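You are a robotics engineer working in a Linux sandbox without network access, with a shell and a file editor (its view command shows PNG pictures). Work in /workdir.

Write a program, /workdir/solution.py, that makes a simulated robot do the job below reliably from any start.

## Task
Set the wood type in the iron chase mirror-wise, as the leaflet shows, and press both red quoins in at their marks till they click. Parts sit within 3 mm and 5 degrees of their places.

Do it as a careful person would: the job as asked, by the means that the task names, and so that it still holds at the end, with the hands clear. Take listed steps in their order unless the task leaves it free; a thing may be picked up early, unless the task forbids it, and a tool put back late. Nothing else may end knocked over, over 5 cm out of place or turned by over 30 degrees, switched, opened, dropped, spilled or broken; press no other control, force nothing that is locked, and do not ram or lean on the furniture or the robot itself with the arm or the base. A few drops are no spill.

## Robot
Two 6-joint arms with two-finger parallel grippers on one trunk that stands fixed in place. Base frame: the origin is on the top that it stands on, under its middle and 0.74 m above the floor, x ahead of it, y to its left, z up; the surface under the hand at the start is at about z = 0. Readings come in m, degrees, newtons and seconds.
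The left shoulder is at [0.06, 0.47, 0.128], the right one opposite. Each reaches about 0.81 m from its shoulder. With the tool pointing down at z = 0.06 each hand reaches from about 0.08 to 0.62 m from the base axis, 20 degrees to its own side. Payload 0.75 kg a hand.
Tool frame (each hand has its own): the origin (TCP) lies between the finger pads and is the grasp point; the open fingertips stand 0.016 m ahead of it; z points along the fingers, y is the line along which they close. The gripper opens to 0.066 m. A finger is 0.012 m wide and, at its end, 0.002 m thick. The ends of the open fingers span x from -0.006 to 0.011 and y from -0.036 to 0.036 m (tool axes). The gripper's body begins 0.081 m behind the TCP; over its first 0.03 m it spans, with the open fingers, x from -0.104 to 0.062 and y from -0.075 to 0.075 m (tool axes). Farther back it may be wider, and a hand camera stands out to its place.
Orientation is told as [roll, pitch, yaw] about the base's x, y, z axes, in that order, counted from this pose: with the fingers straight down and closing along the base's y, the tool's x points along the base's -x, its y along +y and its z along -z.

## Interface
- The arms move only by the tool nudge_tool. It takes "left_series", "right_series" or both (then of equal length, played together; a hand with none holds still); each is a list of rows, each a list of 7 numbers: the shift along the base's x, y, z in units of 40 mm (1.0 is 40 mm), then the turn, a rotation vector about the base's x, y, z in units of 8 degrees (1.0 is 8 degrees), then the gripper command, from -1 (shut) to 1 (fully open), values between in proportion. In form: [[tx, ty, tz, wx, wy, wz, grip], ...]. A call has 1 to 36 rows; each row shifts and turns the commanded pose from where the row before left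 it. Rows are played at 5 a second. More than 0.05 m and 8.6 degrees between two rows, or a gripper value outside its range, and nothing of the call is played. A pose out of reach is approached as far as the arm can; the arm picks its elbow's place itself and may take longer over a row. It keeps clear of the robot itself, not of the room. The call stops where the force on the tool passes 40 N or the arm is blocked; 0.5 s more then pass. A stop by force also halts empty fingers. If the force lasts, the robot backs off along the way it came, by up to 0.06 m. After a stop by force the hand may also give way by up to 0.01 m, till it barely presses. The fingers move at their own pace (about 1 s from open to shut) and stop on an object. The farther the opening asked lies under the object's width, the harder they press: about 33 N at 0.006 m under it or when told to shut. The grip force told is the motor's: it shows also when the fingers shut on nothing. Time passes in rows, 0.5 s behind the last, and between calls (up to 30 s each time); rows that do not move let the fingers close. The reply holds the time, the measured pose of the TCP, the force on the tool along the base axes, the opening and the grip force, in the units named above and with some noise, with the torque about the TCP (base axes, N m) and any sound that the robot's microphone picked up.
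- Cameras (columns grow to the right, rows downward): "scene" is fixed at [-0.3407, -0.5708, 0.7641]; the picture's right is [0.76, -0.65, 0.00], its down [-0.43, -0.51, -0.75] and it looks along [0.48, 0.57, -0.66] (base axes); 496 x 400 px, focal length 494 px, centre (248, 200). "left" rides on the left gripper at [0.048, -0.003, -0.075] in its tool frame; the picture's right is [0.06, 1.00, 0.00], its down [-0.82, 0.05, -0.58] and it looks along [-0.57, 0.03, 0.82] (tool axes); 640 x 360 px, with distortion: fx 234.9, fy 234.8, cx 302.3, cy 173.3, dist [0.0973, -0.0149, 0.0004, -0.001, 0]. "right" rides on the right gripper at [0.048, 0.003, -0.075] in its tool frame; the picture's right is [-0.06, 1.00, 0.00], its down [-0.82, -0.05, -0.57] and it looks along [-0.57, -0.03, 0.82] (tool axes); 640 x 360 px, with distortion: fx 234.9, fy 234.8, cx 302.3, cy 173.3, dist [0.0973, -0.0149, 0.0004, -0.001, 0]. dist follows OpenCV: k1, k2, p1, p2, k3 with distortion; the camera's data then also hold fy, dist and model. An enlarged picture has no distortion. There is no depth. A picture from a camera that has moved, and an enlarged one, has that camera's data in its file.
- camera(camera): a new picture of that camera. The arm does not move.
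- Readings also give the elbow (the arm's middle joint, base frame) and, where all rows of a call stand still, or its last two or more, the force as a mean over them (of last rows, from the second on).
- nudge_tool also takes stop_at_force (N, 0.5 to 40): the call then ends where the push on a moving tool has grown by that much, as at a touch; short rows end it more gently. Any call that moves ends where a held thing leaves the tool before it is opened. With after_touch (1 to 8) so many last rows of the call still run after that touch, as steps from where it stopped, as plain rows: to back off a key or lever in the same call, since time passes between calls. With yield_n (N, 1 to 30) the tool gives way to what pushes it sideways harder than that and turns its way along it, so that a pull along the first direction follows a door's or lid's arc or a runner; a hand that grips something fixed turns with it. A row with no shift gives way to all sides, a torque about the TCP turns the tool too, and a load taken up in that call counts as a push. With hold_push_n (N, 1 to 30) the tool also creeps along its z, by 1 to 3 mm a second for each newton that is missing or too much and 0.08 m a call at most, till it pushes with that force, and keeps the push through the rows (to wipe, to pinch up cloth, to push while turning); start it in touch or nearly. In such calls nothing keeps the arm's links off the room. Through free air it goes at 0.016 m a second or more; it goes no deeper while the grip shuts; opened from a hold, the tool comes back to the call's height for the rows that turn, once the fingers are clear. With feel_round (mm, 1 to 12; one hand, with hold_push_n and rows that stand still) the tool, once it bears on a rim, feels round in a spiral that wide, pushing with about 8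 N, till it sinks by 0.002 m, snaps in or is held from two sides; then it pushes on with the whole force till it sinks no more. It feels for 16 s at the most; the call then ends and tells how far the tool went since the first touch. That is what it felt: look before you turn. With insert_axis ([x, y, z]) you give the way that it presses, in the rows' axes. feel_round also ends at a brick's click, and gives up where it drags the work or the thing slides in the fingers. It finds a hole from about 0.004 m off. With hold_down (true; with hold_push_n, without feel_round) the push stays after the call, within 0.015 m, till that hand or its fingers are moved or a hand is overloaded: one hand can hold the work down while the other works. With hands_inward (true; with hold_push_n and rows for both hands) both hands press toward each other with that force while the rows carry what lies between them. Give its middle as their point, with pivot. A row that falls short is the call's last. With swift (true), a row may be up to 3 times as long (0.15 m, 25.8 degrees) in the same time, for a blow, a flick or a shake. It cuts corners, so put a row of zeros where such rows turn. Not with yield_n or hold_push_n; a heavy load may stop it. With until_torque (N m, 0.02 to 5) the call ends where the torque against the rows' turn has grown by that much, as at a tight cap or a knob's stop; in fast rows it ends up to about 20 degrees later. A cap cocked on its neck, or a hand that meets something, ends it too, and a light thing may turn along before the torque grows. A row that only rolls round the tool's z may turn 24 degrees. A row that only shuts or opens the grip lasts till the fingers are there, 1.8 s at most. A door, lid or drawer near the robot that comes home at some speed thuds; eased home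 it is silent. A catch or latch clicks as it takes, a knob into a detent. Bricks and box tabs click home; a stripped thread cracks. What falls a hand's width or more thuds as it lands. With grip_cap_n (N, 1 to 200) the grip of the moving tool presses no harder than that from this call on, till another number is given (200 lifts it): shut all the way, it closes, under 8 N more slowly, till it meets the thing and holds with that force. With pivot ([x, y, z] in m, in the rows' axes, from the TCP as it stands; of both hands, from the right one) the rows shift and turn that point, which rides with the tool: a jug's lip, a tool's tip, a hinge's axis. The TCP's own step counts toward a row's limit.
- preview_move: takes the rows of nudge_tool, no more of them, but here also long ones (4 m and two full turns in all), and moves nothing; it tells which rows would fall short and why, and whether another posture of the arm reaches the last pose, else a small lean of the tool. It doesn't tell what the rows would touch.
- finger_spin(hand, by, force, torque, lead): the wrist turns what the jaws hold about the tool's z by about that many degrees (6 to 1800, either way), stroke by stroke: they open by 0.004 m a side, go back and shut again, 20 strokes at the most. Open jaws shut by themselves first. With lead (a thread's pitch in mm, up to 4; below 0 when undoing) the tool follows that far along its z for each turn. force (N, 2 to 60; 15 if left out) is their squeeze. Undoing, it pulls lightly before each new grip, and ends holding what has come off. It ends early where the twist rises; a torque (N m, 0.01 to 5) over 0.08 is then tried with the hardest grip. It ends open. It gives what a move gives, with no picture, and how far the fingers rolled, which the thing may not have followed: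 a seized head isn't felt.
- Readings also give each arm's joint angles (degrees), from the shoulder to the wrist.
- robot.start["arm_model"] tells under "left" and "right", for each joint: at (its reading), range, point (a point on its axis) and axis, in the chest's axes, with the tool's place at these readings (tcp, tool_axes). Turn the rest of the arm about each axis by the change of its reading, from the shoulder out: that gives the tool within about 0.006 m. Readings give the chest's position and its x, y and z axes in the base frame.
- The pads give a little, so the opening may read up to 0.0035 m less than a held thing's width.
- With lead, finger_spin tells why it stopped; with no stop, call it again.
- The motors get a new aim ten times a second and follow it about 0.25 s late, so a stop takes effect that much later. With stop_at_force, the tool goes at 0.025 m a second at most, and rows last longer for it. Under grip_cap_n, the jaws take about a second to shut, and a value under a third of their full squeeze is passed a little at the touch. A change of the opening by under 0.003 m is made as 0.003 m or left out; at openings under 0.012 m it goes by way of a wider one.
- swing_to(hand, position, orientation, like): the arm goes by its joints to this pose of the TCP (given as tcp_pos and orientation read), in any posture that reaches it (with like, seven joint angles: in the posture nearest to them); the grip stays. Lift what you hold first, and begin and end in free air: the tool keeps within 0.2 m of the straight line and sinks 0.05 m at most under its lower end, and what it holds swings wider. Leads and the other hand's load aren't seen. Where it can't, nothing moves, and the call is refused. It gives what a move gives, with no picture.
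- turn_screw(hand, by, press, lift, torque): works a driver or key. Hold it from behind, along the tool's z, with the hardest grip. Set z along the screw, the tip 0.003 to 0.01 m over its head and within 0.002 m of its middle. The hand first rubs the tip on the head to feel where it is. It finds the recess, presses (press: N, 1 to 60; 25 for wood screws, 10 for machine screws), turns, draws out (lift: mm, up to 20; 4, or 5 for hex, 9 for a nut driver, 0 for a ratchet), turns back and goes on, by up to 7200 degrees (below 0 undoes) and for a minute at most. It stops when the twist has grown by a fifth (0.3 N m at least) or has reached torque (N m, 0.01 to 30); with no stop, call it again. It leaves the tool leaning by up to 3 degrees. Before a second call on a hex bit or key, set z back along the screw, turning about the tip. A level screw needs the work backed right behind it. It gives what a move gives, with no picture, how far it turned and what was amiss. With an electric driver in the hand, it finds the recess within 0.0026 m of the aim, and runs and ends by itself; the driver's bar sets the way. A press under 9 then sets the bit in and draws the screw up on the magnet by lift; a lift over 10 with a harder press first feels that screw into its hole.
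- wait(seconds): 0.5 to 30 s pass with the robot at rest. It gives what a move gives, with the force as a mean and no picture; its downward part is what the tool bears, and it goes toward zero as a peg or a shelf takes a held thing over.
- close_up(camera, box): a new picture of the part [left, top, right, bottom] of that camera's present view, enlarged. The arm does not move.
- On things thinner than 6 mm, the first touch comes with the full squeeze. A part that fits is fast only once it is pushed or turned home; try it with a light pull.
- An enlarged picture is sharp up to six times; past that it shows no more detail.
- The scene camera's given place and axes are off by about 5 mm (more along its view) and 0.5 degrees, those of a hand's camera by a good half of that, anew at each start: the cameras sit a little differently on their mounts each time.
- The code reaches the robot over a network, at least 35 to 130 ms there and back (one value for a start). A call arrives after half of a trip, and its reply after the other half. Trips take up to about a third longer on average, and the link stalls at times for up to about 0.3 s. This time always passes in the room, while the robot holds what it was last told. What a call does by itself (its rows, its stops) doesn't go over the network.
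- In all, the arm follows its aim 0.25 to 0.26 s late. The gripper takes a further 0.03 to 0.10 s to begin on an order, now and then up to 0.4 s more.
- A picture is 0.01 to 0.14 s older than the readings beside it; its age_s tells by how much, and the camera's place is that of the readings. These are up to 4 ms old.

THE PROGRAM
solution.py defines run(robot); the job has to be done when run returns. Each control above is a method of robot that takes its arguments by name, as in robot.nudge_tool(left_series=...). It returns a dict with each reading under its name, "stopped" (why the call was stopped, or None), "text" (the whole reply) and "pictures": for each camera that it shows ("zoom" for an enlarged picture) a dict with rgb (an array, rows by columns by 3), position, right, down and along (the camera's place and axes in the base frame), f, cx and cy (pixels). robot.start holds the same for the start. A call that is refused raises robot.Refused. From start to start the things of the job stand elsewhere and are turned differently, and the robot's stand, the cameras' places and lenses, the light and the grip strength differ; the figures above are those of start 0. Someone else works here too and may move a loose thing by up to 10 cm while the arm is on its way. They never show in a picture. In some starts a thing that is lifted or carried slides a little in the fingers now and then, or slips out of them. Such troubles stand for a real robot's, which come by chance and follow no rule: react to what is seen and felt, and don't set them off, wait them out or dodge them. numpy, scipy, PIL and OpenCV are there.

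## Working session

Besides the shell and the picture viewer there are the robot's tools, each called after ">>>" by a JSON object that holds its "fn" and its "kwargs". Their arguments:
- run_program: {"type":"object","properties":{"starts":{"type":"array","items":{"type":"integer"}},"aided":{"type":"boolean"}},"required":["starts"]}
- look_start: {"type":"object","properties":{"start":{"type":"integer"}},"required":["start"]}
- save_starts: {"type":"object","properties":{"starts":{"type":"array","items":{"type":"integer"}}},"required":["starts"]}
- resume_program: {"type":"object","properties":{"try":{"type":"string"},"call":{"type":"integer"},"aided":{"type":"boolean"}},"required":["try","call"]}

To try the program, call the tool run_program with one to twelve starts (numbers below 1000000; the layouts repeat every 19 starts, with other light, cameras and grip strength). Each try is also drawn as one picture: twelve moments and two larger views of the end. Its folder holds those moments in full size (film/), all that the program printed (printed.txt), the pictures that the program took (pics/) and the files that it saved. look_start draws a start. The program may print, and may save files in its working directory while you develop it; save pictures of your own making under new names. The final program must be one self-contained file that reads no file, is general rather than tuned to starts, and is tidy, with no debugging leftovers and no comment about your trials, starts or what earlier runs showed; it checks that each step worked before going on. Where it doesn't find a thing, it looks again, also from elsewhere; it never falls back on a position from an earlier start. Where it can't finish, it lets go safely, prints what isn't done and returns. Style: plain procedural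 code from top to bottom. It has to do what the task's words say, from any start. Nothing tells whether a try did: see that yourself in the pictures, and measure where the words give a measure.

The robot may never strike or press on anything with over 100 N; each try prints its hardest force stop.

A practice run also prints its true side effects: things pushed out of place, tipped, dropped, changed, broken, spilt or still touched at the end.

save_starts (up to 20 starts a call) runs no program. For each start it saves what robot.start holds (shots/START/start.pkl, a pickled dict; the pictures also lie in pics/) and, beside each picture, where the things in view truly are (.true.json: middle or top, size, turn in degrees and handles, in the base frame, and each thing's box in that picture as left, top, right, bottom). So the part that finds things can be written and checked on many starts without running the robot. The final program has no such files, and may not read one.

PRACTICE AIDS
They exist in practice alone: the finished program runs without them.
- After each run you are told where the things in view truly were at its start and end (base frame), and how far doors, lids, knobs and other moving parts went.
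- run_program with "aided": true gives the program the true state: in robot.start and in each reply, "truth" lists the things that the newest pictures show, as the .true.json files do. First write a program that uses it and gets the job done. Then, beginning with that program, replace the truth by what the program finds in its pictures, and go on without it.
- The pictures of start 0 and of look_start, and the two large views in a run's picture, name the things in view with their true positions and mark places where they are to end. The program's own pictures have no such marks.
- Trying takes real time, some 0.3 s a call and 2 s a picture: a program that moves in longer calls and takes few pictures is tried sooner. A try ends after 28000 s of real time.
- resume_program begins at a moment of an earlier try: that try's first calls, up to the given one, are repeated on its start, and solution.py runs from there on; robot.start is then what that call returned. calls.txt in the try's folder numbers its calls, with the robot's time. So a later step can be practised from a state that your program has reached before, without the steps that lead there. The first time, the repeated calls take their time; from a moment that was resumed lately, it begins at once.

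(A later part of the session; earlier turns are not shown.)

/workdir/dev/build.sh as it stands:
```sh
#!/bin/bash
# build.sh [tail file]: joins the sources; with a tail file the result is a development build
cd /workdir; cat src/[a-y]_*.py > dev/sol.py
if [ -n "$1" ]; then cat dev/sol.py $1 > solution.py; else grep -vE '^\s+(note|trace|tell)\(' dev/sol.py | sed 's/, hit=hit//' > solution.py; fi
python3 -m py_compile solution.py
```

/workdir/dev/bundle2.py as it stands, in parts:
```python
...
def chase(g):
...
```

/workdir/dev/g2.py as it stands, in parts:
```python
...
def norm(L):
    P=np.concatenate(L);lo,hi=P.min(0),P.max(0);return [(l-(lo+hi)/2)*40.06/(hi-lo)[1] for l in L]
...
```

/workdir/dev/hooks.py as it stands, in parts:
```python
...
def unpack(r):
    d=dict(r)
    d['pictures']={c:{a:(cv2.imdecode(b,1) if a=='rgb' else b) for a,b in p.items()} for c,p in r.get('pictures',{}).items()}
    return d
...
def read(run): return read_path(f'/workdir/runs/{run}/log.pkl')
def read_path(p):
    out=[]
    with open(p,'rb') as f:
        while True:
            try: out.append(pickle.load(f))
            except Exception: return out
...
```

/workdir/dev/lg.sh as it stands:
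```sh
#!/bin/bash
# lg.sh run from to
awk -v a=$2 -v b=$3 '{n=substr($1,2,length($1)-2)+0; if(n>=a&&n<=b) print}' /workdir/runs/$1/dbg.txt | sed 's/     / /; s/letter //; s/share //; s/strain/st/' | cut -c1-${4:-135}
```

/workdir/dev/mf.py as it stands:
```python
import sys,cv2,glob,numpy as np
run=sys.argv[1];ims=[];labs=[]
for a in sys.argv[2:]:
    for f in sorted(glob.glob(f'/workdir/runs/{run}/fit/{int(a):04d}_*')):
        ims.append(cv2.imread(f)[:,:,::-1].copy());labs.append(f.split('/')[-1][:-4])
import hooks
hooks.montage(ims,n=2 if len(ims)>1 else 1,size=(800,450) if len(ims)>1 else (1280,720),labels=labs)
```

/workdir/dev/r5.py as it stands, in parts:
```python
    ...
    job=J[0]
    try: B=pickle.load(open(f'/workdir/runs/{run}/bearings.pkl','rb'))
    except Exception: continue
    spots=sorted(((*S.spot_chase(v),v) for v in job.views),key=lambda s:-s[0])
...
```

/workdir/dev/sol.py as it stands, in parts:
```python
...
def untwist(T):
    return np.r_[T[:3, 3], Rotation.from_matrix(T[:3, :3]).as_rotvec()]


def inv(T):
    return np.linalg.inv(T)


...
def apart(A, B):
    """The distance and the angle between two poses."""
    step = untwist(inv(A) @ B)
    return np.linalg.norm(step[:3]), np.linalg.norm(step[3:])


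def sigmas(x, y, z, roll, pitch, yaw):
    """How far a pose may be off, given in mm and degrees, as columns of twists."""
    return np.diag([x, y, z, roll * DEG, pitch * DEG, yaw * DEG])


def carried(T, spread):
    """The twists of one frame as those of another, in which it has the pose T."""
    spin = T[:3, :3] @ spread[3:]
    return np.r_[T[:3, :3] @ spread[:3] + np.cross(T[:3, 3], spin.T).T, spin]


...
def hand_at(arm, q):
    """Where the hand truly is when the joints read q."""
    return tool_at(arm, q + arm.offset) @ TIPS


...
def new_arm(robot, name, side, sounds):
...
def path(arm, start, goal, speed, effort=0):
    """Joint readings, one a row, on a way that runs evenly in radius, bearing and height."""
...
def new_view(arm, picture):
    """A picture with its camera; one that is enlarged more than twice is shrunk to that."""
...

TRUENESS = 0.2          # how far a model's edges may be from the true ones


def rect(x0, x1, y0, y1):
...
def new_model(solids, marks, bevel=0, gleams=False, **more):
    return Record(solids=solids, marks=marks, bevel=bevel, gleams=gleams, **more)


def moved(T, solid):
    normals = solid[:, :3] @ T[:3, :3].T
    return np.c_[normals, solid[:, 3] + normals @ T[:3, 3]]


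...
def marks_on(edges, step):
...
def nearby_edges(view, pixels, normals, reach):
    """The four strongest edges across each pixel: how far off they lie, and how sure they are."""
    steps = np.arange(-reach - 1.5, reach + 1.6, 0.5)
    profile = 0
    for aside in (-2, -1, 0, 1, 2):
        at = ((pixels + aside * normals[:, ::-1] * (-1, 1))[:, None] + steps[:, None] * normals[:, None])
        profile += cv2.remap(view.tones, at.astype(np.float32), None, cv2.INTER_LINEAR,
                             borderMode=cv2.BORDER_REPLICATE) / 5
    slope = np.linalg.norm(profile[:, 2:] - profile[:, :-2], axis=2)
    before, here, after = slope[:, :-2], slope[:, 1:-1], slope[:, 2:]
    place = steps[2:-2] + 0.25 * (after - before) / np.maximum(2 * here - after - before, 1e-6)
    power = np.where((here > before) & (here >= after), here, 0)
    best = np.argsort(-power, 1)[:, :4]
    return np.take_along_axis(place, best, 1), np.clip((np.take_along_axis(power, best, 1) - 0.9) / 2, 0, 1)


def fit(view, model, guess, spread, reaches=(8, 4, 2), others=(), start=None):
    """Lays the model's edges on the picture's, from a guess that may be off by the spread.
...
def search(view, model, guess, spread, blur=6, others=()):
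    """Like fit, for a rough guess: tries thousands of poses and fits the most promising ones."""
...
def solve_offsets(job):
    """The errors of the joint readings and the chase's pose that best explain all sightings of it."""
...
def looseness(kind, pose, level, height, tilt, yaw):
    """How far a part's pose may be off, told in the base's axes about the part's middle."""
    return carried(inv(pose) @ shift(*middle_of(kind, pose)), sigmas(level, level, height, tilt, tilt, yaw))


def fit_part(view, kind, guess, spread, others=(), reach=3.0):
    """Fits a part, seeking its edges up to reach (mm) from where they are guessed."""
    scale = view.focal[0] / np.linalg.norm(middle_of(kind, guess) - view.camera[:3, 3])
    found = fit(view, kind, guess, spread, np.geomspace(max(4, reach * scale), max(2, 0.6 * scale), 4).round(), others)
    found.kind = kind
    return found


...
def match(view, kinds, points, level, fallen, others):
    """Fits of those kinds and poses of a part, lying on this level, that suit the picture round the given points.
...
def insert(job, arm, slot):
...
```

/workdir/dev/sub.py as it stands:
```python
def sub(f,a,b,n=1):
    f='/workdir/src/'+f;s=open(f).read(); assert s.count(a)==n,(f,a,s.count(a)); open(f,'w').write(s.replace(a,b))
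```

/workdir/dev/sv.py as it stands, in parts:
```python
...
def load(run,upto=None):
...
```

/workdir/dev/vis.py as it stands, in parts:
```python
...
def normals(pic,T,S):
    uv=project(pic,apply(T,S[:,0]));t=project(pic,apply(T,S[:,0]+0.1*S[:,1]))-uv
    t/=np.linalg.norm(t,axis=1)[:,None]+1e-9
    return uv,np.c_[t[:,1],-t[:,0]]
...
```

```bash
cd /workdir && cat > dev/r6.py <<'EOF'
import glob,re,collections,numpy as np,sys
D=collections.defaultdict(list)
for f in sorted(glob.glob('/workdir/runs/%s*/dbg.txt'%sys.argv[1])):
    for l in open(f):
        m=re.match(r'\[(\d+)\]\s+(\w+) (.*?) ?share ([\d.]+) n (\d+)',l)
        if m:
            k=m[3];k='letter' if 'letter' in k else 'spacer' if 'spacer' in k else 'reglet' if 'reglet' in k else k
            D[m[2],k].append((float(m[4]),int(m[5]),f.split('/')[3][:3]+'_'+f.split('start')[1].split('/')[0]+':'+m[1]))
for k,v in sorted(D.items()):
    s=np.array([x[0] for x in v]);print(k,len(v),np.round(np.percentile(s,[1,5,25,50]),2),sorted(v)[:4])
EOF
python3 dev/r6.py '02[589]'
```

```text
('chase', '') 914 [0.45 0.52 0.66 0.74] [(0.35, 428, '028_41:298'), (0.39, 426, '025_41:236'), (0.4, 453, '028_34:260'), (0.42, 592, '028_34:284')]
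('grip', 'letter') 537 [0.77 0.82 0.86 0.89] [(0.75, 291, '025_18:241'), (0.75, 294, '028_41:309'), (0.75, 297, '025_41:246'), (0.76, 320, '029_1034:338')]
('grip', 'quoin') 222 [0.59 0.67 0.77 0.85] [(0.51, 274, '025_18:651'), (0.55, 278, '025_18:723'), (0.59, 271, '029_1039:609'), (0.61, 278, '025_18:721')]
('grip', 'reglet') 119 [0.59 0.65 0.76 0.83] [(0.59, 201, '028_34:649'), (0.59, 212, '025_41:561'), (0.6, 216, '028_41:755'), (0.61, 219, '025_38:767')]
('grip', 'spacer') 98 [0.72 0.75 0.82 0.86] [(0.68, 144, '029_1034:473'), (0.72, 138, '025_16:305'), (0.74, 143, '025_21:317'), (0.74, 165, '029_1039:145')]
('identify', 'letter') 284 [0.04 0.74 0.81 0.84] [(0.0, 92, '028_44:143'), (0.0, 214, '028_41:188'), (0.0, 256, '028_106:558'), (0.05, 256, '029_1008:247')]
('identify', 'quoin') 105 [0.77 0.8  0.85 0.93] [(0.0, 154, '025_18:604'), (0.77, 282, '029_1030:690'), (0.79, 282, '029_1003:654'), (0.79, 282, '029_1030:618')]
('identify', 'reglet') 62 [0.65 0.74 0.8  0.86] [(0.64, 396, '025_38:760'), (0.66, 400, '029_1039:276'), (0.73, 384, '025_38:611'), (0.74, 415, '025_38:526')]
('identify', 'spacer') 56 [0.05 0.75 0.9  0.93] [(0.03, 96, '025_46:307'), (0.07, 108, '029_1025:325'), (0.47, 114, '025_17:317'), (0.84, 210, '029_1030:147')]
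('pass', 'reglet') 1 [0.13 0.13 0.13 0.13] [(0.13, 400, '028_44:399')]
('place', 'letter') 775 [0.46 0.58 0.7  0.76] [(0.31, 296, '025_106:550'), (0.34, 357, '028_34:261'), (0.42, 295, '025_44:459'), (0.43, 207, '025_21:501')]
('place', 'reglet') 93 [0.52 0.63 0.73 0.78] [(0.49, 264, '029_1034:752'), (0.52, 264, '029_1034:752'), (0.58, 360, '025_41:313'), (0.63, 312, '028_41:770')]
('place', 'spacer') 137 [0.62 0.71 0.86 0.91] [(0.61, 133, '028_41:400'), (0.61, 162, '025_41:300'), (0.63, 132, '028_41:387'), (0.69, 58, '028_34:762')]
('second', 'letter') 271 [0.78 0.8  0.84 0.86] [(0.74, 190, '028_41:557'), (0.75, 296, '028_41:520'), (0.77, 296, '029_1039:423'), (0.78, 296, '025_16:438')]
('second', 'quoin') 104 [0.67 0.76 0.83 0.92] [(0.66, 338, '025_44:567'), (0.67, 338, '025_44:629'), (0.74, 338, '029_1021:631'), (0.75, 220, '029_1008:589')]
('second', 'reglet') 62 [0.67 0.7  0.81 0.86] [(0.64, 259, '028_34:312'), (0.69, 272, '028_44:365'), (0.69, 274, '025_38:762'), (0.7, 275, '029_1021:264')]
('second', 'spacer') 50 [0.81 0.82 0.87 0.9 ] [(0.81, 210, '025_21:145'), (0.81, 210, '029_1008:144'), (0.82, 136, '025_106:178'), (0.83, 210, '025_16:143')]
```

```bash
cd /workdir && cat > dev/r7.py <<'EOF'
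import sys;sys.path.insert(0,'/workdir/dev')
import hooks,numpy as np,types,cv2,pickle,collections
import sol as S
G=[0]
def nearby_edges(view, pixels, normals, reach):
    steps = np.arange(-reach - 1.5, reach + 1.6, 0.5)
    profile = 0
    for aside in (-2, -1, 0, 1, 2):
        at = ((pixels + aside * normals[:, ::-1] * (-1, 1))[:, None] + steps[:, None] * normals[:, None])
        profile += cv2.remap(view.tones, at.astype(np.float32), None, cv2.INTER_LINEAR, borderMode=cv2.BORDER_REPLICATE) / 5
    rise = profile[:, 2:] - profile[:, :-2]
    slope = np.linalg.norm(rise, axis=2)
    before, here, after = slope[:, :-2], slope[:, 1:-1], slope[:, 2:]
    curve=np.maximum(2 * here - after - before, 1e-6)
    place = steps[2:-2] + 0.25 * (after - before) / curve
    if MODE=='newton': place=place+np.clip(G[0]*rise[:,1:-1,0]/50*np.minimum(0.25*here/curve,2.5),-1.5,1.5)
    else: place=place+np.clip(G[0]*rise[:,1:-1,0]/50*view.blur**2,-1.5,1.5)
    power = np.where((here > before) & (here >= after), here, 0)
    best = np.argsort(-power, 1)[:, :4]
    return np.take_along_axis(place, best, 1), np.clip((np.take_along_axis(power, best, 1) - 0.9) / 2, 0, 1)
S.nearby_edges=nearby_edges
MODE='newton'
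kinds={k.name:k for k in S.KINDS}
GS=(0,0.7,1.4,2.1,2.8)
for run in sys.argv[1:]:
    L=hooks.read(run);C=hooks.read_path(f'/workdir/runs/{run}/cases.pkl')
    R=types.SimpleNamespace(start=hooks.unpack(L[0][2]))
    arms={n:S.new_arm(R,n,s,[]) for n,s in (('left',1),('right',-1))}
    D=collections.defaultdict(list)
    for c in C:
        if c['share']<0.3: continue
        arm=arms[c['arm']];arm.mount=c['mount'];arm.width=c['width']
        pics=hooks.unpack(L[c['n']][2])['pictures']
        if not pics: continue
        view=S.new_view(arm,list(pics.values())[0]);view.camera=c['camera']
        key=(c['arm'],c['what'] if c['what'] in('chase','place') else 'other','wide' if view.focal[0]<300 else 'zoom')
        if len(D[key])>25: continue
        row=[]
        for g in GS:
            G[0]=g
            if c['what']=='chase': f=S.fit(view,S.CHASE,c['pose'],S.sigmas(2.5,2.5,2.5,.6,.6,.6),(6,3,2),c['others'])
            else: k=kinds[c['kind']];f=S.fit_part(view,k,c['pose'],S.looseness(k,c['pose'],1.5,.4,.4,1.5),c['others'],2)
            row.append((f.share,S.apart(f.pose,c['pose'])[0]))
        D[key].append(row)
    for k,v in sorted(D.items()): print(run,k,len(v),np.mean(v,0).T.round(2).tolist(),flush=True)
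EOF
python3 dev/r7.py 029_start1034 > /tmp/o1 & python3 dev/r7.py 029_start1012 > /tmp/o2; wait; cat /tmp/o1 /tmp/o2
```

```text
029_start1034 ('left', 'chase', 'wide') 25 [[0.64, 0.69, 0.7, 0.67, 0.63], [0.07, 0.19, 0.34, 0.47, 0.66]]
029_start1034 ('left', 'chase', 'zoom') 2 [[0.75, 0.73, 0.73, 0.76, 0.77], [0.01, 0.11, 0.43, 0.74, 0.88]]
029_start1034 ('left', 'other', 'wide') 3 [[0.85, 0.86, 0.88, 0.77, 0.64], [0.77, 0.5, 0.26, 0.8, 1.3]]
029_start1034 ('left', 'other', 'zoom') 26 [[0.87, 0.88, 0.88, 0.87, 0.87], [0.03, 0.09, 0.17, 0.26, 0.33]]
029_start1034 ('left', 'place', 'wide') 1 [[0.88, 0.91, 0.89, 0.85, 0.78], [0.46, 0.26, 0.22, 0.35, 0.52]]
029_start1034 ('left', 'place', 'zoom') 13 [[0.87, 0.88, 0.87, 0.86, 0.84], [0.15, 0.15, 0.2, 0.26, 0.31]]
029_start1034 ('right', 'chase', 'wide') 20 [[0.59, 0.64, 0.66, 0.64, 0.61], [0.06, 0.22, 0.36, 0.5, 0.64]]
029_start1034 ('right', 'chase', 'zoom') 6 [[0.73, 0.76, 0.79, 0.8, 0.79], [0.06, 0.15, 0.24, 0.31, 0.37]]
029_start1034 ('right', 'other', 'wide') 7 [[0.87, 0.88, 0.85, 0.79, 0.73], [0.44, 0.38, 0.66, 0.97, 1.24]]
029_start1034 ('right', 'other', 'zoom') 26 [[0.84, 0.86, 0.86, 0.86, 0.85], [0.04, 0.09, 0.17, 0.25, 0.32]]
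029_start1034 ('right', 'place', 'wide') 2 [[0.53, 0.55, 0.57, 0.64, 0.66], [1.03, 1.32, 1.41, 1.39, 1.46]]
029_start1034 ('right', 'place', 'zoom') 26 [[0.32, 0.33, 0.34, 0.34, 0.33], [0.69, 0.69, 0.67, 0.65, 0.67]]
029_start1012 ('left', 'chase', 'wide') 26 [[0.78, 0.78, 0.75, 0.69, 0.64], [0.07, 0.15, 0.25, 0.34, 0.52]]
029_start1012 ('left', 'chase', 'zoom') 5 [[0.88, 0.89, 0.89, 0.86, 0.83], [0.03, 0.08, 0.17, 0.25, 0.34]]
029_start1012 ('left', 'other', 'wide') 4 [[0.9, 0.88, 0.83, 0.77, 0.7], [0.33, 0.32, 0.55, 0.79, 1.01]]
029_start1012 ('left', 'other', 'zoom') 26 [[0.88, 0.88, 0.88, 0.87, 0.86], [0.02, 0.05, 0.09, 0.14, 0.19]]
029_start1012 ('left', 'place', 'wide') 1 [[0.92, 0.93, 0.86, 0.8, 0.75], [0.3, 0.12, 0.32, 0.47, 0.57]]
029_start1012 ('left', 'place', 'zoom') 26 [[0.84, 0.84, 0.82, 0.8, 0.78], [0.3, 0.33, 0.38, 0.43, 0.46]]
029_start1012 ('right', 'chase', 'wide') 8 [[0.75, 0.74, 0.72, 0.68, 0.64], [0.05, 0.15, 0.26, 0.4, 0.55]]
029_start1012 ('right', 'other', 'wide') 3 [[0.89, 0.9, 0.88, 0.86, 0.83], [0.39, 0.34, 0.47, 0.66, 0.87]]
029_start1012 ('right', 'other', 'zoom') 17 [[0.89, 0.89, 0.88, 0.88, 0.87], [0.02, 0.07, 0.13, 0.2, 0.26]]
029_start1012 ('right', 'place', 'wide') 1 [[0.77, 0.76, 0.8, 0.76, 0.7], [0.3, 0.11, 0.32, 0.44, 0.67]]
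029_start1012 ('right', 'place', 'zoom') 3 [[0.82, 0.83, 0.82, 0.82, 0.81], [0.12, 0.12, 0.14, 0.18, 0.2]]
```

```bash
cd /workdir && sed -i "s/^MODE='newton'/MODE='blur'/; s/view.camera=c\['camera'\]/view.camera=c['camera'];view.blur=BL[run[-4:]][c['arm']=='right']*view.rgb.shape[1]\/list(pics.values())[0]['rgb'].shape[1]/; s/^GS=.*/GS=(0,1.4,2.1,2.8,4);BL={'1034':(.88,.99),'1012':(.63,.45)}/; s/if c\['share'\]<0.3: continue/if c['share']<0.3 or c['what']!='chase': continue/" dev/r7.py; python3 dev/r7.py 029_start1034 > /tmp/o1 & python3 dev/r7.py 029_start1012 > /tmp/o2; wait; cat /tmp/o1 /tmp/o2; dev/lg.sh 029_start1034 725 775; python3 dev/mf.py 029_start1034 738 739 740 750 751 752
```

```text
029_start1034 ('left', 'chase', 'wide') 25 [[0.64, 0.71, 0.71, 0.69, 0.62], [0.07, 0.3, 0.41, 0.51, 0.76]]
029_start1034 ('left', 'chase', 'zoom') 2 [[0.75, 0.74, 0.81, 0.8, 0.75], [0.01, 0.59, 0.82, 0.92, 1.1]]
029_start1034 ('right', 'chase', 'wide') 20 [[0.59, 0.67, 0.68, 0.67, 0.6], [0.06, 0.31, 0.43, 0.53, 0.74]]
029_start1034 ('right', 'chase', 'zoom') 6 [[0.73, 0.78, 0.8, 0.8, 0.78], [0.06, 0.21, 0.27, 0.33, 0.47]]
029_start1012 ('left', 'chase', 'wide') 26 [[0.78, 0.78, 0.77, 0.74, 0.68], [0.07, 0.16, 0.21, 0.26, 0.35]]
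029_start1012 ('left', 'chase', 'zoom') 5 [[0.88, 0.9, 0.9, 0.89, 0.88], [0.03, 0.14, 0.22, 0.28, 0.39]]
029_start1012 ('right', 'chase', 'wide') 8 [[0.75, 0.75, 0.74, 0.73, 0.71], [0.05, 0.12, 0.16, 0.2, 0.28]]
[726] thick reglet 85.1 -114.6 0.0 0.0 0.0 53.0 right cost 0.3 grip 0.0 0.0 7.5 0.0 0.0 0.0  t 1476
[729] identify thick reglet 0.77 n 415 st 6.3 | 83.2 -116.6 -1.1 -1.7 -0.4 -127.3
[731] second thick reglet 0.87 n 276 st 1.0 | 82.9 -116.6 -0.8 -2.0 -0.5 -127.2
[735] grip thick reglet 0.83 n 225 st 2.7 | moved -1.8 -0.1 -0.1 -0.1 -0.5 -0.3 | grip 2.7 0.1 7.1 0.1 0.4 0.3 w 11.8
[737] grip thick reglet 0.69 n 227 st 1.8 | moved -1.8 0.1 0.0 -0.0 -0.8 0.1 | grip 4.4 -0.0 7.1 0.1 1.2 0.1 w 11.8
[738] chase  0.90 n 132 st 0.1 | 0.1 -0.0 0.1 -0.1 0.1 -0.1
[743] near 6.4 0.0 5.7 -0.3 -0.3 0.1
[744] low 6.0 1.0 -0.4 -0.3 -0.0 0.0
[745] left -4.3 1.3 4.9 -0.1 -2.7 0.6
[746] down -6.6 -0.5 -0.2 -0.3 0.4 0.2
[751] chase  0.77 n 285 st 0.1 | 0.0 0.3 0.3 -0.1 0.1 0.1
[752] place thick reglet 0.49 n 264 st 3.9 | -45.0 -0.3 0.6 0.4 0.1 -90.2
[752] place thick reglet 0.52 n 264 st 11.0 | -45.0 -0.7 0.7 0.6 0.3 -90.2
[752] !! Trouble: the thick reglet is not where it was set down
[768] chase  0.74 n 398 st 2.6 | 1.0 -0.6 -0.0 -0.1 0.7 -0.3
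[768] place thick reglet 0.75 n 574 st 18.7 | -45.1 0.4 0.5 1.3 -1.2 -90.0
[770] chase  0.63 n 348 st 1.4 | 2.2 0.9 -0.5 0.3 -0.1 0.3
[774] push thick reglet -1.1 -0.5 0.9 -0.0 -0.1 0.0
[775] back -6.2 -0.2 2.2 0.1 -0.2 0.1
```

View /workdir/view/a.png

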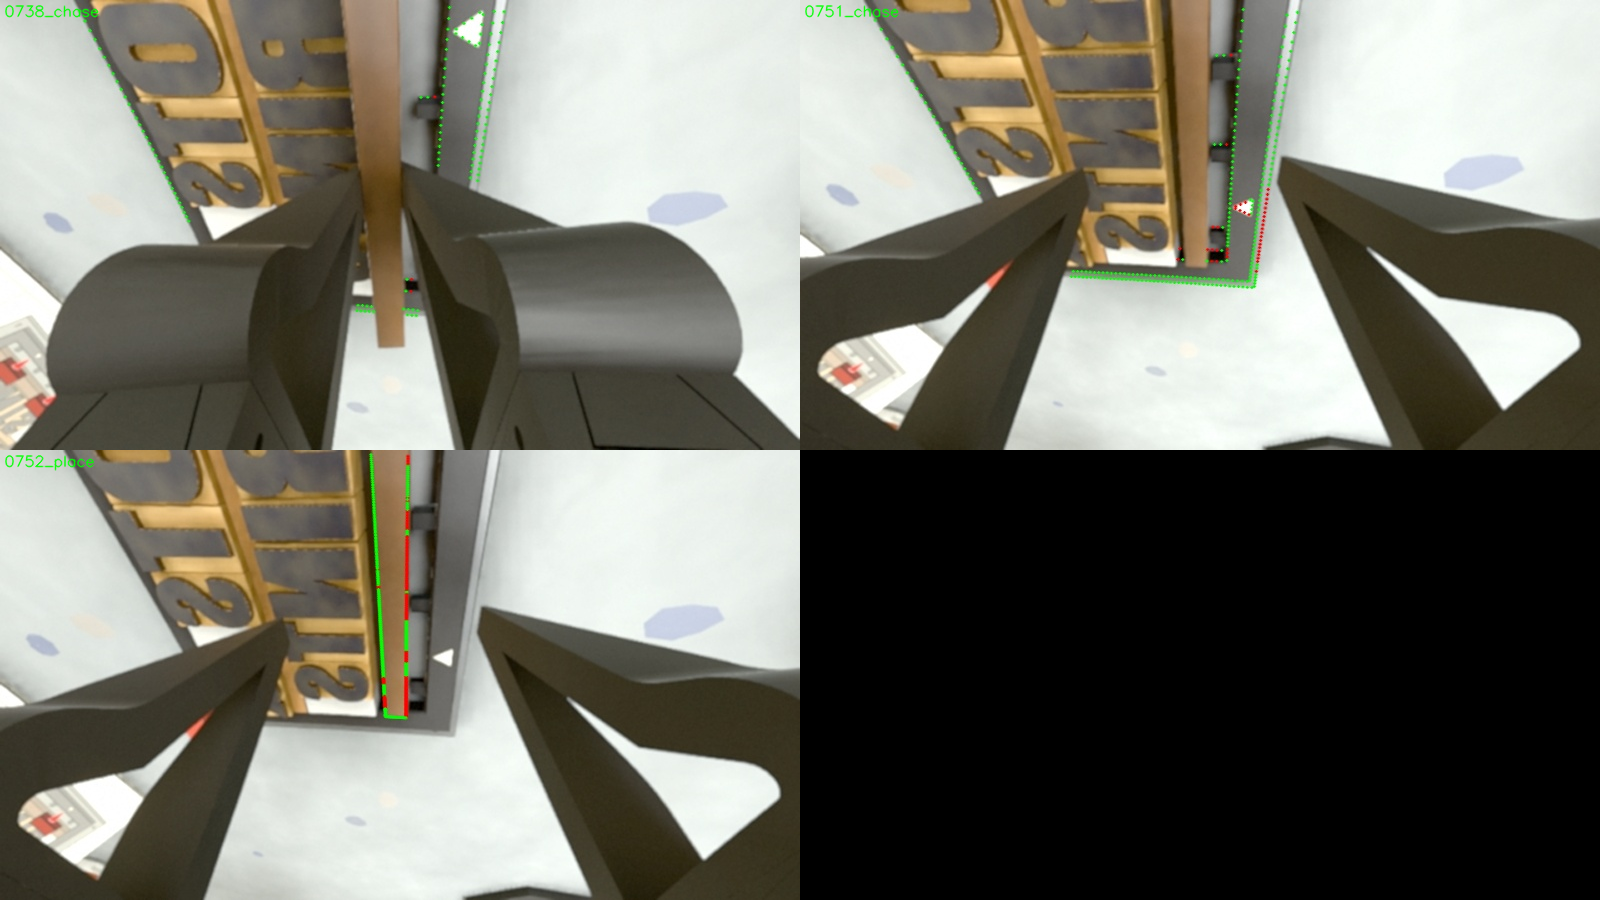

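```bash
cd /workdir && python3 - <<'EOF'
s=open('dev/r7.py').read()
s=s.replace("""    if MODE=='newton': place=place+np.clip(G[0]*rise[:,1:-1,0]/50*np.minimum(0.25*here/curve,2.5),-1.5,1.5)
    else: place=place+np.clip(G[0]*rise[:,1:-1,0]/50*view.blur**2,-1.5,1.5)""",
"""    g,c,top=G[0]
    place=place+g*rise[:,1:-1,0]/50*(view.blur**2 if c is None else np.clip(0.25*here/curve-c,0,top))""")
s=s.replace("GS=(0,1.4,2.1,2.8,4);BL={'1034':(.88,.99),'1012':(.63,.45)}","GS=((0,None,0),(1.5,None,0),(2.1,None,0),(2,.3,1.2),(2,.5,1.2),(1.5,.4,1.2),(2.5,.5,1));BL={'1034':(.88,.99),'1012':(.63,.45),'1039':(1.03,.61),'rt41':(.65,.98),'rt44':(.51,1.1),'1021':(.48,.74)}")
s=s.replace("if c['share']<0.3 or c['what']!='chase': continue","if c['share']<0.3: continue")
s=s.replace("c['what'] if c['what'] in('chase','place') else 'other'","c['what'] if c['what'] in('chase','place') else 'other'")
s=s.replace("""        row=[]
""","""        row=[]
        if c['what']=='chase': seen=c['pose']
        if c['what']=='place':
            ch=[x for x in C if x['what']=='chase' and x['n']<=c['n']][-1]['pose'];c['others']=[S.moved(ch@S.inv(B['chase']),o) for o in c['others']]
""").replace("    D=collections","    B=pickle.load(open(f'/workdir/runs/{run}/bearings.pkl','rb'))\n    D=collections").replace("np.mean(v,0).T.round(2).tolist()","np.mean(v,0).T.round(2)[0].tolist(),np.min(v,0).T.round(2)[0].tolist()").replace("if len(D[key])>25","if len(D[key])>40")
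open('dev/r7.py','w').write(s)
EOF
python3 dev/r7.py 029_start1034 028_start44 > /tmp/o1 & python3 dev/r7.py 029_start1012 029_start1039 > /tmp/o2; wait; cat /tmp/o1 /tmp/o2 | sed "s/0.._start//; s/[(),']//g"
```

```text
1034 left chase wide 25 [0.64 0.71 0.71 0.7 0.69 0.69 0.69] [0.43 0.49 0.5 0.5 0.49 0.48 0.5]
1034 left chase zoom 2 [0.75 0.75 0.81 0.72 0.73 0.72 0.71] [0.74 0.71 0.8 0.71 0.72 0.71 0.7]
1034 left other wide 3 [0.85 0.81 0.82 0.89 0.86 0.86 0.86] [0.78 0.75 0.76 0.86 0.76 0.77 0.75]
1034 left other zoom 37 [0.86 0.87 0.87 0.87 0.86 0.87 0.86] [0.65 0.66 0.66 0.65 0.65 0.65 0.64]
1034 left place wide 1 [0.88 0.94 0.92 0.9 0.88 0.91 0.88] [0.88 0.94 0.92 0.9 0.88 0.91 0.88]
1034 left place zoom 13 [0.87 0.88 0.88 0.87 0.87 0.87 0.86] [0.78 0.8 0.79 0.77 0.76 0.77 0.75]
1034 right chase wide 20 [0.59 0.67 0.68 0.66 0.65 0.65 0.65] [0.43 0.52 0.5 0.52 0.51 0.5 0.52]
1034 right chase zoom 6 [0.73 0.79 0.8 0.8 0.78 0.77 0.79] [0.64 0.65 0.64 0.64 0.63 0.64 0.64]
1034 right other wide 7 [0.87 0.88 0.85 0.86 0.86 0.88 0.85] [0.7 0.73 0.73 0.71 0.71 0.73 0.71]
1034 right other zoom 32 [0.84 0.85 0.86 0.85 0.85 0.85 0.85] [0.68 0.68 0.68 0.69 0.68 0.68 0.67]
1034 right place wide 2 [0.53 0.57 0.62 0.58 0.56 0.55 0.58] [0.53 0.57 0.62 0.57 0.56 0.54 0.57]
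1034 right place zoom 41 [0.39 0.41 0.41 0.41 0.4 0.4 0.4] [0.0 0.0 0.0 0.0 0.0 0.0 0.0]
44 left chase wide 18 [0.76 0.79 0.78 0.76 0.76 0.76 0.75] [0.6 0.67 0.68 0.63 0.61 0.62 0.61]
44 left other wide 5 [0.79 0.76 0.75 0.74 0.77 0.77 0.76] [0.61 0.53 0.5 0.51 0.56 0.55 0.55]
44 left other zoom 33 [0.89 0.89 0.89 0.88 0.88 0.89 0.88] [0.76 0.72 0.69 0.68 0.73 0.73 0.72]
44 left place zoom 9 [0.88 0.88 0.88 0.87 0.88 0.88 0.88] [0.83 0.82 0.82 0.78 0.81 0.81 0.81]
44 right chase wide 19 [0.61 0.72 0.73 0.7 0.69 0.68 0.7] [0.47 0.52 0.51 0.51 0.51 0.51 0.51]
44 right chase zoom 5 [0.75 0.77 0.8 0.78 0.77 0.77 0.77] [0.61 0.6 0.6 0.6 0.6 0.6 0.6]
44 right other wide 7 [0.81 0.86 0.86 0.85 0.84 0.85 0.85] [0.65 0.72 0.72 0.7 0.68 0.69 0.69]
44 right other zoom 41 [0.85 0.86 0.87 0.86 0.86 0.86 0.86] [0.67 0.69 0.7 0.69 0.68 0.69 0.69]
44 right place wide 2 [0.74 0.82 0.81 0.82 0.81 0.81 0.81] [0.65 0.71 0.72 0.72 0.72 0.7 0.72]
44 right place zoom 36 [0.52 0.53 0.52 0.53 0.53 0.53 0.53] [0.0 0.02 0.02 0.01 0.0 0.0 0.01]
1012 left chase wide 27 [0.77 0.78 0.77 0.75 0.76 0.77 0.76] [0.69 0.67 0.66 0.67 0.68 0.68 0.68]
1012 left chase zoom 5 [0.88 0.9 0.9 0.87 0.88 0.88 0.87] [0.81 0.81 0.82 0.8 0.81 0.81 0.81]
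1012 left other wide 4 [0.9 0.88 0.86 0.85 0.86 0.88 0.85] [0.88 0.86 0.84 0.82 0.83 0.85 0.81]
1012 left other zoom 41 [0.89 0.89 0.89 0.89 0.89 0.89 0.89] [0.83 0.83 0.83 0.83 0.83 0.83 0.83]
1012 left place wide 1 [0.92 0.93 0.92 0.86 0.89 0.91 0.87] [0.92 0.93 0.92 0.86 0.89 0.91 0.87]
1012 left place zoom 38 [0.81 0.8 0.79 0.8 0.8 0.81 0.8] [0.64 0.6 0.6 0.61 0.64 0.63 0.63]
1012 right chase wide 8 [0.75 0.75 0.74 0.74 0.75 0.75 0.75] [0.68 0.69 0.68 0.68 0.67 0.68 0.67]
1012 right other wide 3 [0.89 0.9 0.9 0.89 0.88 0.89 0.88] [0.84 0.87 0.87 0.85 0.84 0.85 0.84]
1012 right other zoom 17 [0.89 0.89 0.89 0.89 0.89 0.89 0.89] [0.83 0.83 0.83 0.83 0.83 0.84 0.83]
1012 right place wide 1 [0.78 0.81 0.82 0.8 0.76 0.76 0.75] [0.78 0.81 0.82 0.8 0.76 0.76 0.75]
1012 right place zoom 3 [0.82 0.82 0.82 0.82 0.82 0.82 0.82] [0.79 0.8 0.8 0.8 0.8 0.8 0.8]
1039 left chase wide 21 [0.57 0.68 0.69 0.67 0.65 0.65 0.66] [0.45 0.52 0.53 0.5 0.46 0.46 0.47]
1039 left chase zoom 1 [0.75 0.83 0.83 0.8 0.77 0.78 0.78] [0.75 0.83 0.83 0.8 0.77 0.78 0.78]
1039 left other wide 3 [0.81 0.89 0.89 0.89 0.88 0.88 0.88] [0.76 0.87 0.88 0.87 0.86 0.85 0.86]
1039 left other zoom 41 [0.86 0.87 0.87 0.87 0.86 0.87 0.87] [0.59 0.6 0.6 0.6 0.6 0.6 0.6]
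1039 left place wide 1 [0.86 0.94 0.91 0.91 0.88 0.9 0.88] [0.86 0.94 0.91 0.91 0.88 0.9 0.88]
1039 left place zoom 9 [0.87 0.87 0.87 0.86 0.86 0.87 0.86] [0.76 0.7 0.67 0.69 0.71 0.72 0.7]
1039 right chase wide 14 [0.76 0.75 0.74 0.73 0.74 0.75 0.74] [0.62 0.63 0.62 0.61 0.62 0.63 0.62]
1039 right chase zoom 4 [0.86 0.87 0.88 0.86 0.86 0.86 0.86] [0.77 0.74 0.78 0.77 0.79 0.76 0.78]
1039 right other wide 3 [0.88 0.89 0.88 0.87 0.87 0.87 0.86] [0.84 0.86 0.85 0.84 0.83 0.84 0.82]
1039 right other zoom 29 [0.89 0.89 0.89 0.89 0.89 0.89 0.89] [0.79 0.79 0.79 0.78 0.79 0.79 0.78]
1039 right place wide 1 [0.75 0.75 0.75 0.74 0.73 0.74 0.72] [0.75 0.75 0.75 0.74 0.73 0.74 0.72]
1039 right place zoom 34 [0.8 0.79 0.78 0.79 0.8 0.8 0.79] [0.51 0.52 0.52 0.52 0.51 0.52 0.52]
```

```bash
cd /workdir && cp -r src src_v5 && python3 - <<'EOF'
import sys;sys.path.insert(0,'dev')
from sub import sub
sub('src/c_see.py','''    slope = np.linalg.norm(profile[:, 2:] - profile[:, :-2], axis=2)
    before, here, after = slope[:, :-2], slope[:, 1:-1], slope[:, 2:]
    place = steps[2:-2] + 0.25 * (after - before) / np.maximum(2 * here - after - before, 1e-6)
''','''    rise = profile[:, 2:] - profile[:, :-2]
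    slope = np.linalg.norm(rise, axis=2)
    before, here, after = slope[:, :-2], slope[:, 1:-1], slope[:, 2:]
    softness = 0.25 / np.maximum(2 * here - after - before, 1e-6)
    bleed = BLEED * rise[:, 1:-1, 0] * np.clip(softness * here - 0.3, 0, 1.2)
    place = steps[2:-2] + softness * (after - before) + bleed
''')
sub('src/c_see.py','''TRUENESS = 0.2          # how far a model's edges may be from the true ones
''','''TRUENESS = 0.2          # how far a model's edges may be from the true ones
BLEED = 0.032           # how much the light side of a soft edge spreads into the dark one
''')
EOF
dev/build.sh dev/t4.py; cat > dev/r8.py <<'EOF'
import sys;sys.path.insert(0,'/workdir/dev')
import hooks,numpy as np,types,cv2,pickle,re
import sol as S
for run in sys.argv[1:]:
    L=hooks.read(run);B=None
    R=types.SimpleNamespace(start=hooks.unpack(L[0][2]))
    try: B=pickle.load(open(f'/workdir/runs/{run}/bearings.pkl','rb'))
    except Exception: continue
    for bleed in (0,0.032):
        S.BLEED=bleed
        job=types.SimpleNamespace(arms=[S.new_arm(R,'left',1,[]),S.new_arm(R,'right',-1,[])],views=[],sightings=[],chase=B['chase'])
        s=''
        for arm,k in zip(job.arms,(2,4)):
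            view=S.new_view(arm,hooks.unpack(L[k][2])['pictures'][arm.name]);view.covered[:]=False
            edges = [((a + S.Y * arm.width / 2) * (1, sd, 1), (b + S.Y * arm.width / 2) * (1, sd, 1), S.Z, S.X) for sd in (1, -1) for a, b in S.FINGER_EDGES]
            f=S.search(view,S.new_model([],S.marks_on(edges,0.7)),view.hand,S.carried(arm.mount,S.sigmas(2.5,2.5,3,.6,.6,.6)))
            arm.mount=S.inv(f.pose)@view.camera;arm.offset=B['arms'][arm.name][1]
            s+=' %.2f %s'%(f.share,S.untwist(S.inv(B['arms'][arm.name][0])@arm.mount)[:3].round(1))
        sh=[]
        for n in range(79,113):
            if L[n][0]!='camera': continue
            name,p=list(hooks.unpack(L[n][2])['pictures'].items())[0];arm=job.arms[name=='right']
            view=S.new_view(arm,p)
            f=S.fit(view,S.CHASE,job.chase,S.carried(S.inv(job.chase)@view.hand,S.sigmas(3,3,3,.75,.75,.75)),(12,8,4,2))
            job.sightings.append((arm,view.q,S.inv(view.hand)@f.pose));sh.append(f.share)
        S.solve_offsets(job)
        res=np.array([S.untwist(S.inv(S.hand_at(a,q))@job.chase@S.inv(seen)) for a,q,seen in job.sightings])
        d=np.linalg.norm(res[:,:3],axis=1)
        print(run[-5:],bleed,s,'| min %.2f'%min(sh),'res l %.2f r %.2f'%(np.median(d[:8]),np.median(d[8:])),job.chase[:2,3].round(1),flush=True)
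EOF
python3 dev/r8.py 029_start1034 028_start44 028_start41 029_start1008 > /tmp/o1 & python3 dev/r8.py 029_start1012 029_start1039 029_start1003 028_start34 > /tmp/o2; wait; cat /tmp/o1 /tmp/o2
python3 - <<'EOF'
import sys;sys.path.insert(0,'/workdir/dev')
import hooks
C=hooks.read_path('/workdir/runs/029_start1034/cases.pkl');L=hooks.read('029_start1034')
for c in [c for c in C if c['what']=='place' and c['arm']=='right'][:8]: print(c['n'],c['kind'],round(c['share'],2),L[c['n']][0],L[c['n']][1],c['width'])
EOF
```

```text
t1034 0  0.94 [ 0.1  0.1 -0.1] 0.93 [-0.1  0.1  0. ] | min 0.49 res l 1.01 r 0.88 [291.2  -4.8]
t1034 0.032  0.94 [ 0.1  0.1 -0.1] 0.93 [-0.1  0.1  0. ] | min 0.49 res l 1.01 r 0.88 [291.2  -4.8]
art44 0  0.98 [-0.  0.  0.] 0.89 [0. 0. 0.] | min 0.48 res l 0.70 r 0.61 [294.5 -48.2]
art44 0.032  0.98 [-0.  0.  0.] 0.89 [0. 0. 0.] | min 0.48 res l 0.70 r 0.61 [294.5 -48.2]
art41 0  0.97 [-0.  0.  0.] 0.92 [-0. -0.  0.] | min 0.50 res l 0.53 r 0.84 [286.9   1.8]
art41 0.032  0.97 [-0.  0.  0.] 0.92 [-0. -0.  0.] | min 0.50 res l 0.53 r 0.84 [286.9   1.8]
t1008 0  0.97 [-0. -0.  0.] 0.94 [0. 0. 0.] | min 0.54 res l 0.56 r 1.12 [286.6   2.7]
t1008 0.032  0.97 [-0. -0.  0.] 0.94 [0. 0. 0.] | min 0.54 res l 0.56 r 1.12 [286.6   2.7]
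t1012 0  0.96 [-0.  0. -0.] 0.98 [ 0.  0. -0.] | min 0.70 res l 0.97 r 0.92 [290.1  50.2]
t1012 0.032  0.96 [-0.  0. -0.] 0.98 [ 0.  0. -0.] | min 0.70 res l 0.97 r 0.92 [290.1  50.2]
t1039 0  0.94 [-0.  0. -0.] 0.96 [-0.  0. -0.] | min 0.47 res l 0.74 r 0.80 [285.7  -6.6]
t1039 0.032  0.94 [-0.  0. -0.] 0.96 [-0.  0. -0.] | min 0.47 res l 0.74 r 0.80 [285.7  -6.6]
t1003 0  0.97 [0. 0. 0.] 0.96 [-0. -0. -0.] | min 0.53 res l 0.50 r 1.12 [ 232.6 -150.4]
t1003 0.032  0.97 [0. 0. 0.] 0.96 [-0. -0. -0.] | min 0.53 res l 0.50 r 1.12 [ 232.6 -150.4]
art34 0  0.98 [ 0. -0.  0.] 0.89 [ 0. -0.  0.] | min 0.54 res l 1.12 r 1.24 [ 233.9 -151.5]
art34 0.032  0.98 [ 0. -0.  0.] 0.89 [ 0. -0.  0.] | min 0.54 res l 1.12 r 1.24 [ 233.9 -151.5]
246 letter & 0.83 close_up {'camera': 'right', 'box': [202.97228882433615, 51.441203749065245, 413.1038097562953, 169.64018427329225]} 66.10000000000001
300 letter S 0.87 close_up {'camera': 'right', 'box': [210.75146654680236, 46.69321417537733, 399.37461756224843, 152.79373662156576]} 66.10000000000001
327 letter T 0.78 close_up {'camera': 'right', 'box': [216.0079296996193, 52.64408163055687, 395.89153788244, 153.82861123339353]} 66.10000000000001
379 letter P 0.73 close_up {'camera': 'right', 'box': [203.0820532756497, 44.65406723720246, 397.9427495414975, 154.26320888674186]} 66.10000000000001
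417 letter & 0.53 close_up {'camera': 'right', 'box': [53.52936064656603, 0.0, 423.9940990635306, 208.38641535954255]} 66.10000000000001
421 wide spacer 0.78 close_up {'camera': 'left', 'box': [190.82970510327573, 32.86464222986601, 413.3572505324769, 158.03638653379164]} 66.10000000000001
421 letter S 0.6 close_up {'camera': 'left', 'box': [190.82970510327573, 32.86464222986601, 413.3572505324769, 158.03638653379164]} 66.10000000000001
421 letter T 0.63 close_up {'camera': 'left', 'box': [190.82970510327573, 32.86464222986601, 413.3572505324769, 158.03638653379164]} 66.10000000000001Traceback (most recent call last):
  File "<stdin>", line 3, in <module>
  File "/workdir/dev/sub.py", line 2, in sub
    f='/workdir/src/'+f;s=open(f).read(); assert s.count(a)==n,(f,a,s.count(a)); open(f,'w').write(s.replace(a,b))
                          ~~~~^^^
FileNotFoundError: [Errno 2] No such file or directory: '/workdir/src/src/c_see.py'
```

```bash
cd /workdir && python3 - <<'EOF'
import sys;sys.path.insert(0,'dev')
from sub import sub
sub('c_see.py','''    slope = np.linalg.norm(profile[:, 2:] - profile[:, :-2], axis=2)
    before, here, after = slope[:, :-2], slope[:, 1:-1], slope[:, 2:]
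    place = steps[2:-2] + 0.25 * (after - before) / np.maximum(2 * here - after - before, 1e-6)
''','''    rise = profile[:, 2:] - profile[:, :-2]
    slope = np.linalg.norm(rise, axis=2)
    before, here, after = slope[:, :-2], slope[:, 1:-1], slope[:, 2:]
    softness = 0.25 / np.maximum(2 * here - after - before, 1e-6)
    bleed = BLEED * rise[:, 1:-1, 0] * np.clip(softness * here - 0.3, 0, 1.2)
    place = steps[2:-2] + softness * (after - before) + bleed
''')
sub('c_see.py','''TRUENESS = 0.2          # how far a model's edges may be from the true ones
''','''TRUENESS = 0.2          # how far a model's edges may be from the true ones
BLEED = 0.032           # how much the light side of a soft edge spreads into the dark one
''')
EOF
dev/build.sh dev/t4.py; python3 dev/r8.py 029_start1034 028_start44 028_start41 029_start1008 > /tmp/o1 & python3 dev/r8.py 029_start1012 029_start1039 029_start1003 028_start34 > /tmp/o2; wait; cat /tmp/o1 /tmp/o2
```

```text
t1034 0  0.94 [ 0.1  0.1 -0.1] 0.93 [-0.1  0.1  0. ] | min 0.49 res l 1.01 r 0.88 [291.2  -4.8]
t1034 0.032  0.96 [ 0.1  0.4 -0.8] 0.97 [-0.2  0.4 -1. ] | min 0.63 res l 0.73 r 0.69 [289.9  -4.9]
art44 0  0.98 [-0. -0.  0.] 0.89 [ 0. -0.  0.] | min 0.48 res l 0.70 r 0.61 [294.5 -48.2]
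art44 0.032  0.96 [-0.   0.2 -0.5] 0.95 [-0.   0.4 -1. ] | min 0.64 res l 0.66 r 0.77 [292.8 -48.9]
art41 0  0.97 [-0. -0.  0.] 0.92 [-0. -0.  0.] | min 0.50 res l 0.53 r 0.84 [286.9   1.8]
art41 0.032  0.96 [ 0.1  0.2 -0.6] 0.94 [-0.1  0.3 -0.7] | min 0.66 res l 0.60 r 0.86 [285.9   1.7]
t1008 0  0.97 [-0. -0.  0.] 0.94 [-0.  0. -0.] | min 0.54 res l 0.56 r 1.12 [286.6   2.7]
t1008 0.032  0.96 [ 0.1  0.2 -0.5] 0.97 [-0.1  0.3 -0.9] | min 0.71 res l 0.67 r 1.20 [285.3   2.6]
t1012 0  0.96 [-0.  0. -0.] 0.98 [-0.  0. -0.] | min 0.70 res l 0.97 r 0.92 [290.1  50.2]
t1012 0.032  0.95 [ 0.1  0.1 -0.5] 0.97 [ 0.   0.1 -0.4] | min 0.69 res l 1.09 r 1.13 [289.4  50.7]
t1039 0  0.94 [ 0.  0. -0.] 0.96 [-0.  0. -0.] | min 0.47 res l 0.74 r 0.80 [285.7  -6.6]
t1039 0.032  0.97 [-0.   0.3 -0.9] 0.96 [-0.2  0.3 -0.6] | min 0.66 res l 0.58 r 0.87 [283.6  -6.3]
t1003 0  0.97 [-0. -0.  0.] 0.96 [ 0.  0. -0.] | min 0.53 res l 0.50 r 1.12 [ 232.6 -150.4]
t1003 0.032  0.97 [ 0.   0.3 -0.8] 0.95 [-0.   0.2 -0.5] | min 0.67 res l 0.88 r 0.92 [ 231.3 -150.4]
art34 0  0.98 [-0.  0. -0.] 0.89 [-0.  0.  0.] | min 0.54 res l 1.12 r 1.24 [ 233.9 -151.5]
art34 0.032  0.96 [ 0.   0.3 -0.6] 0.92 [-0.1  0.4 -0.9] | min 0.65 res l 0.88 r 1.03 [ 231.9 -151.7]
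```

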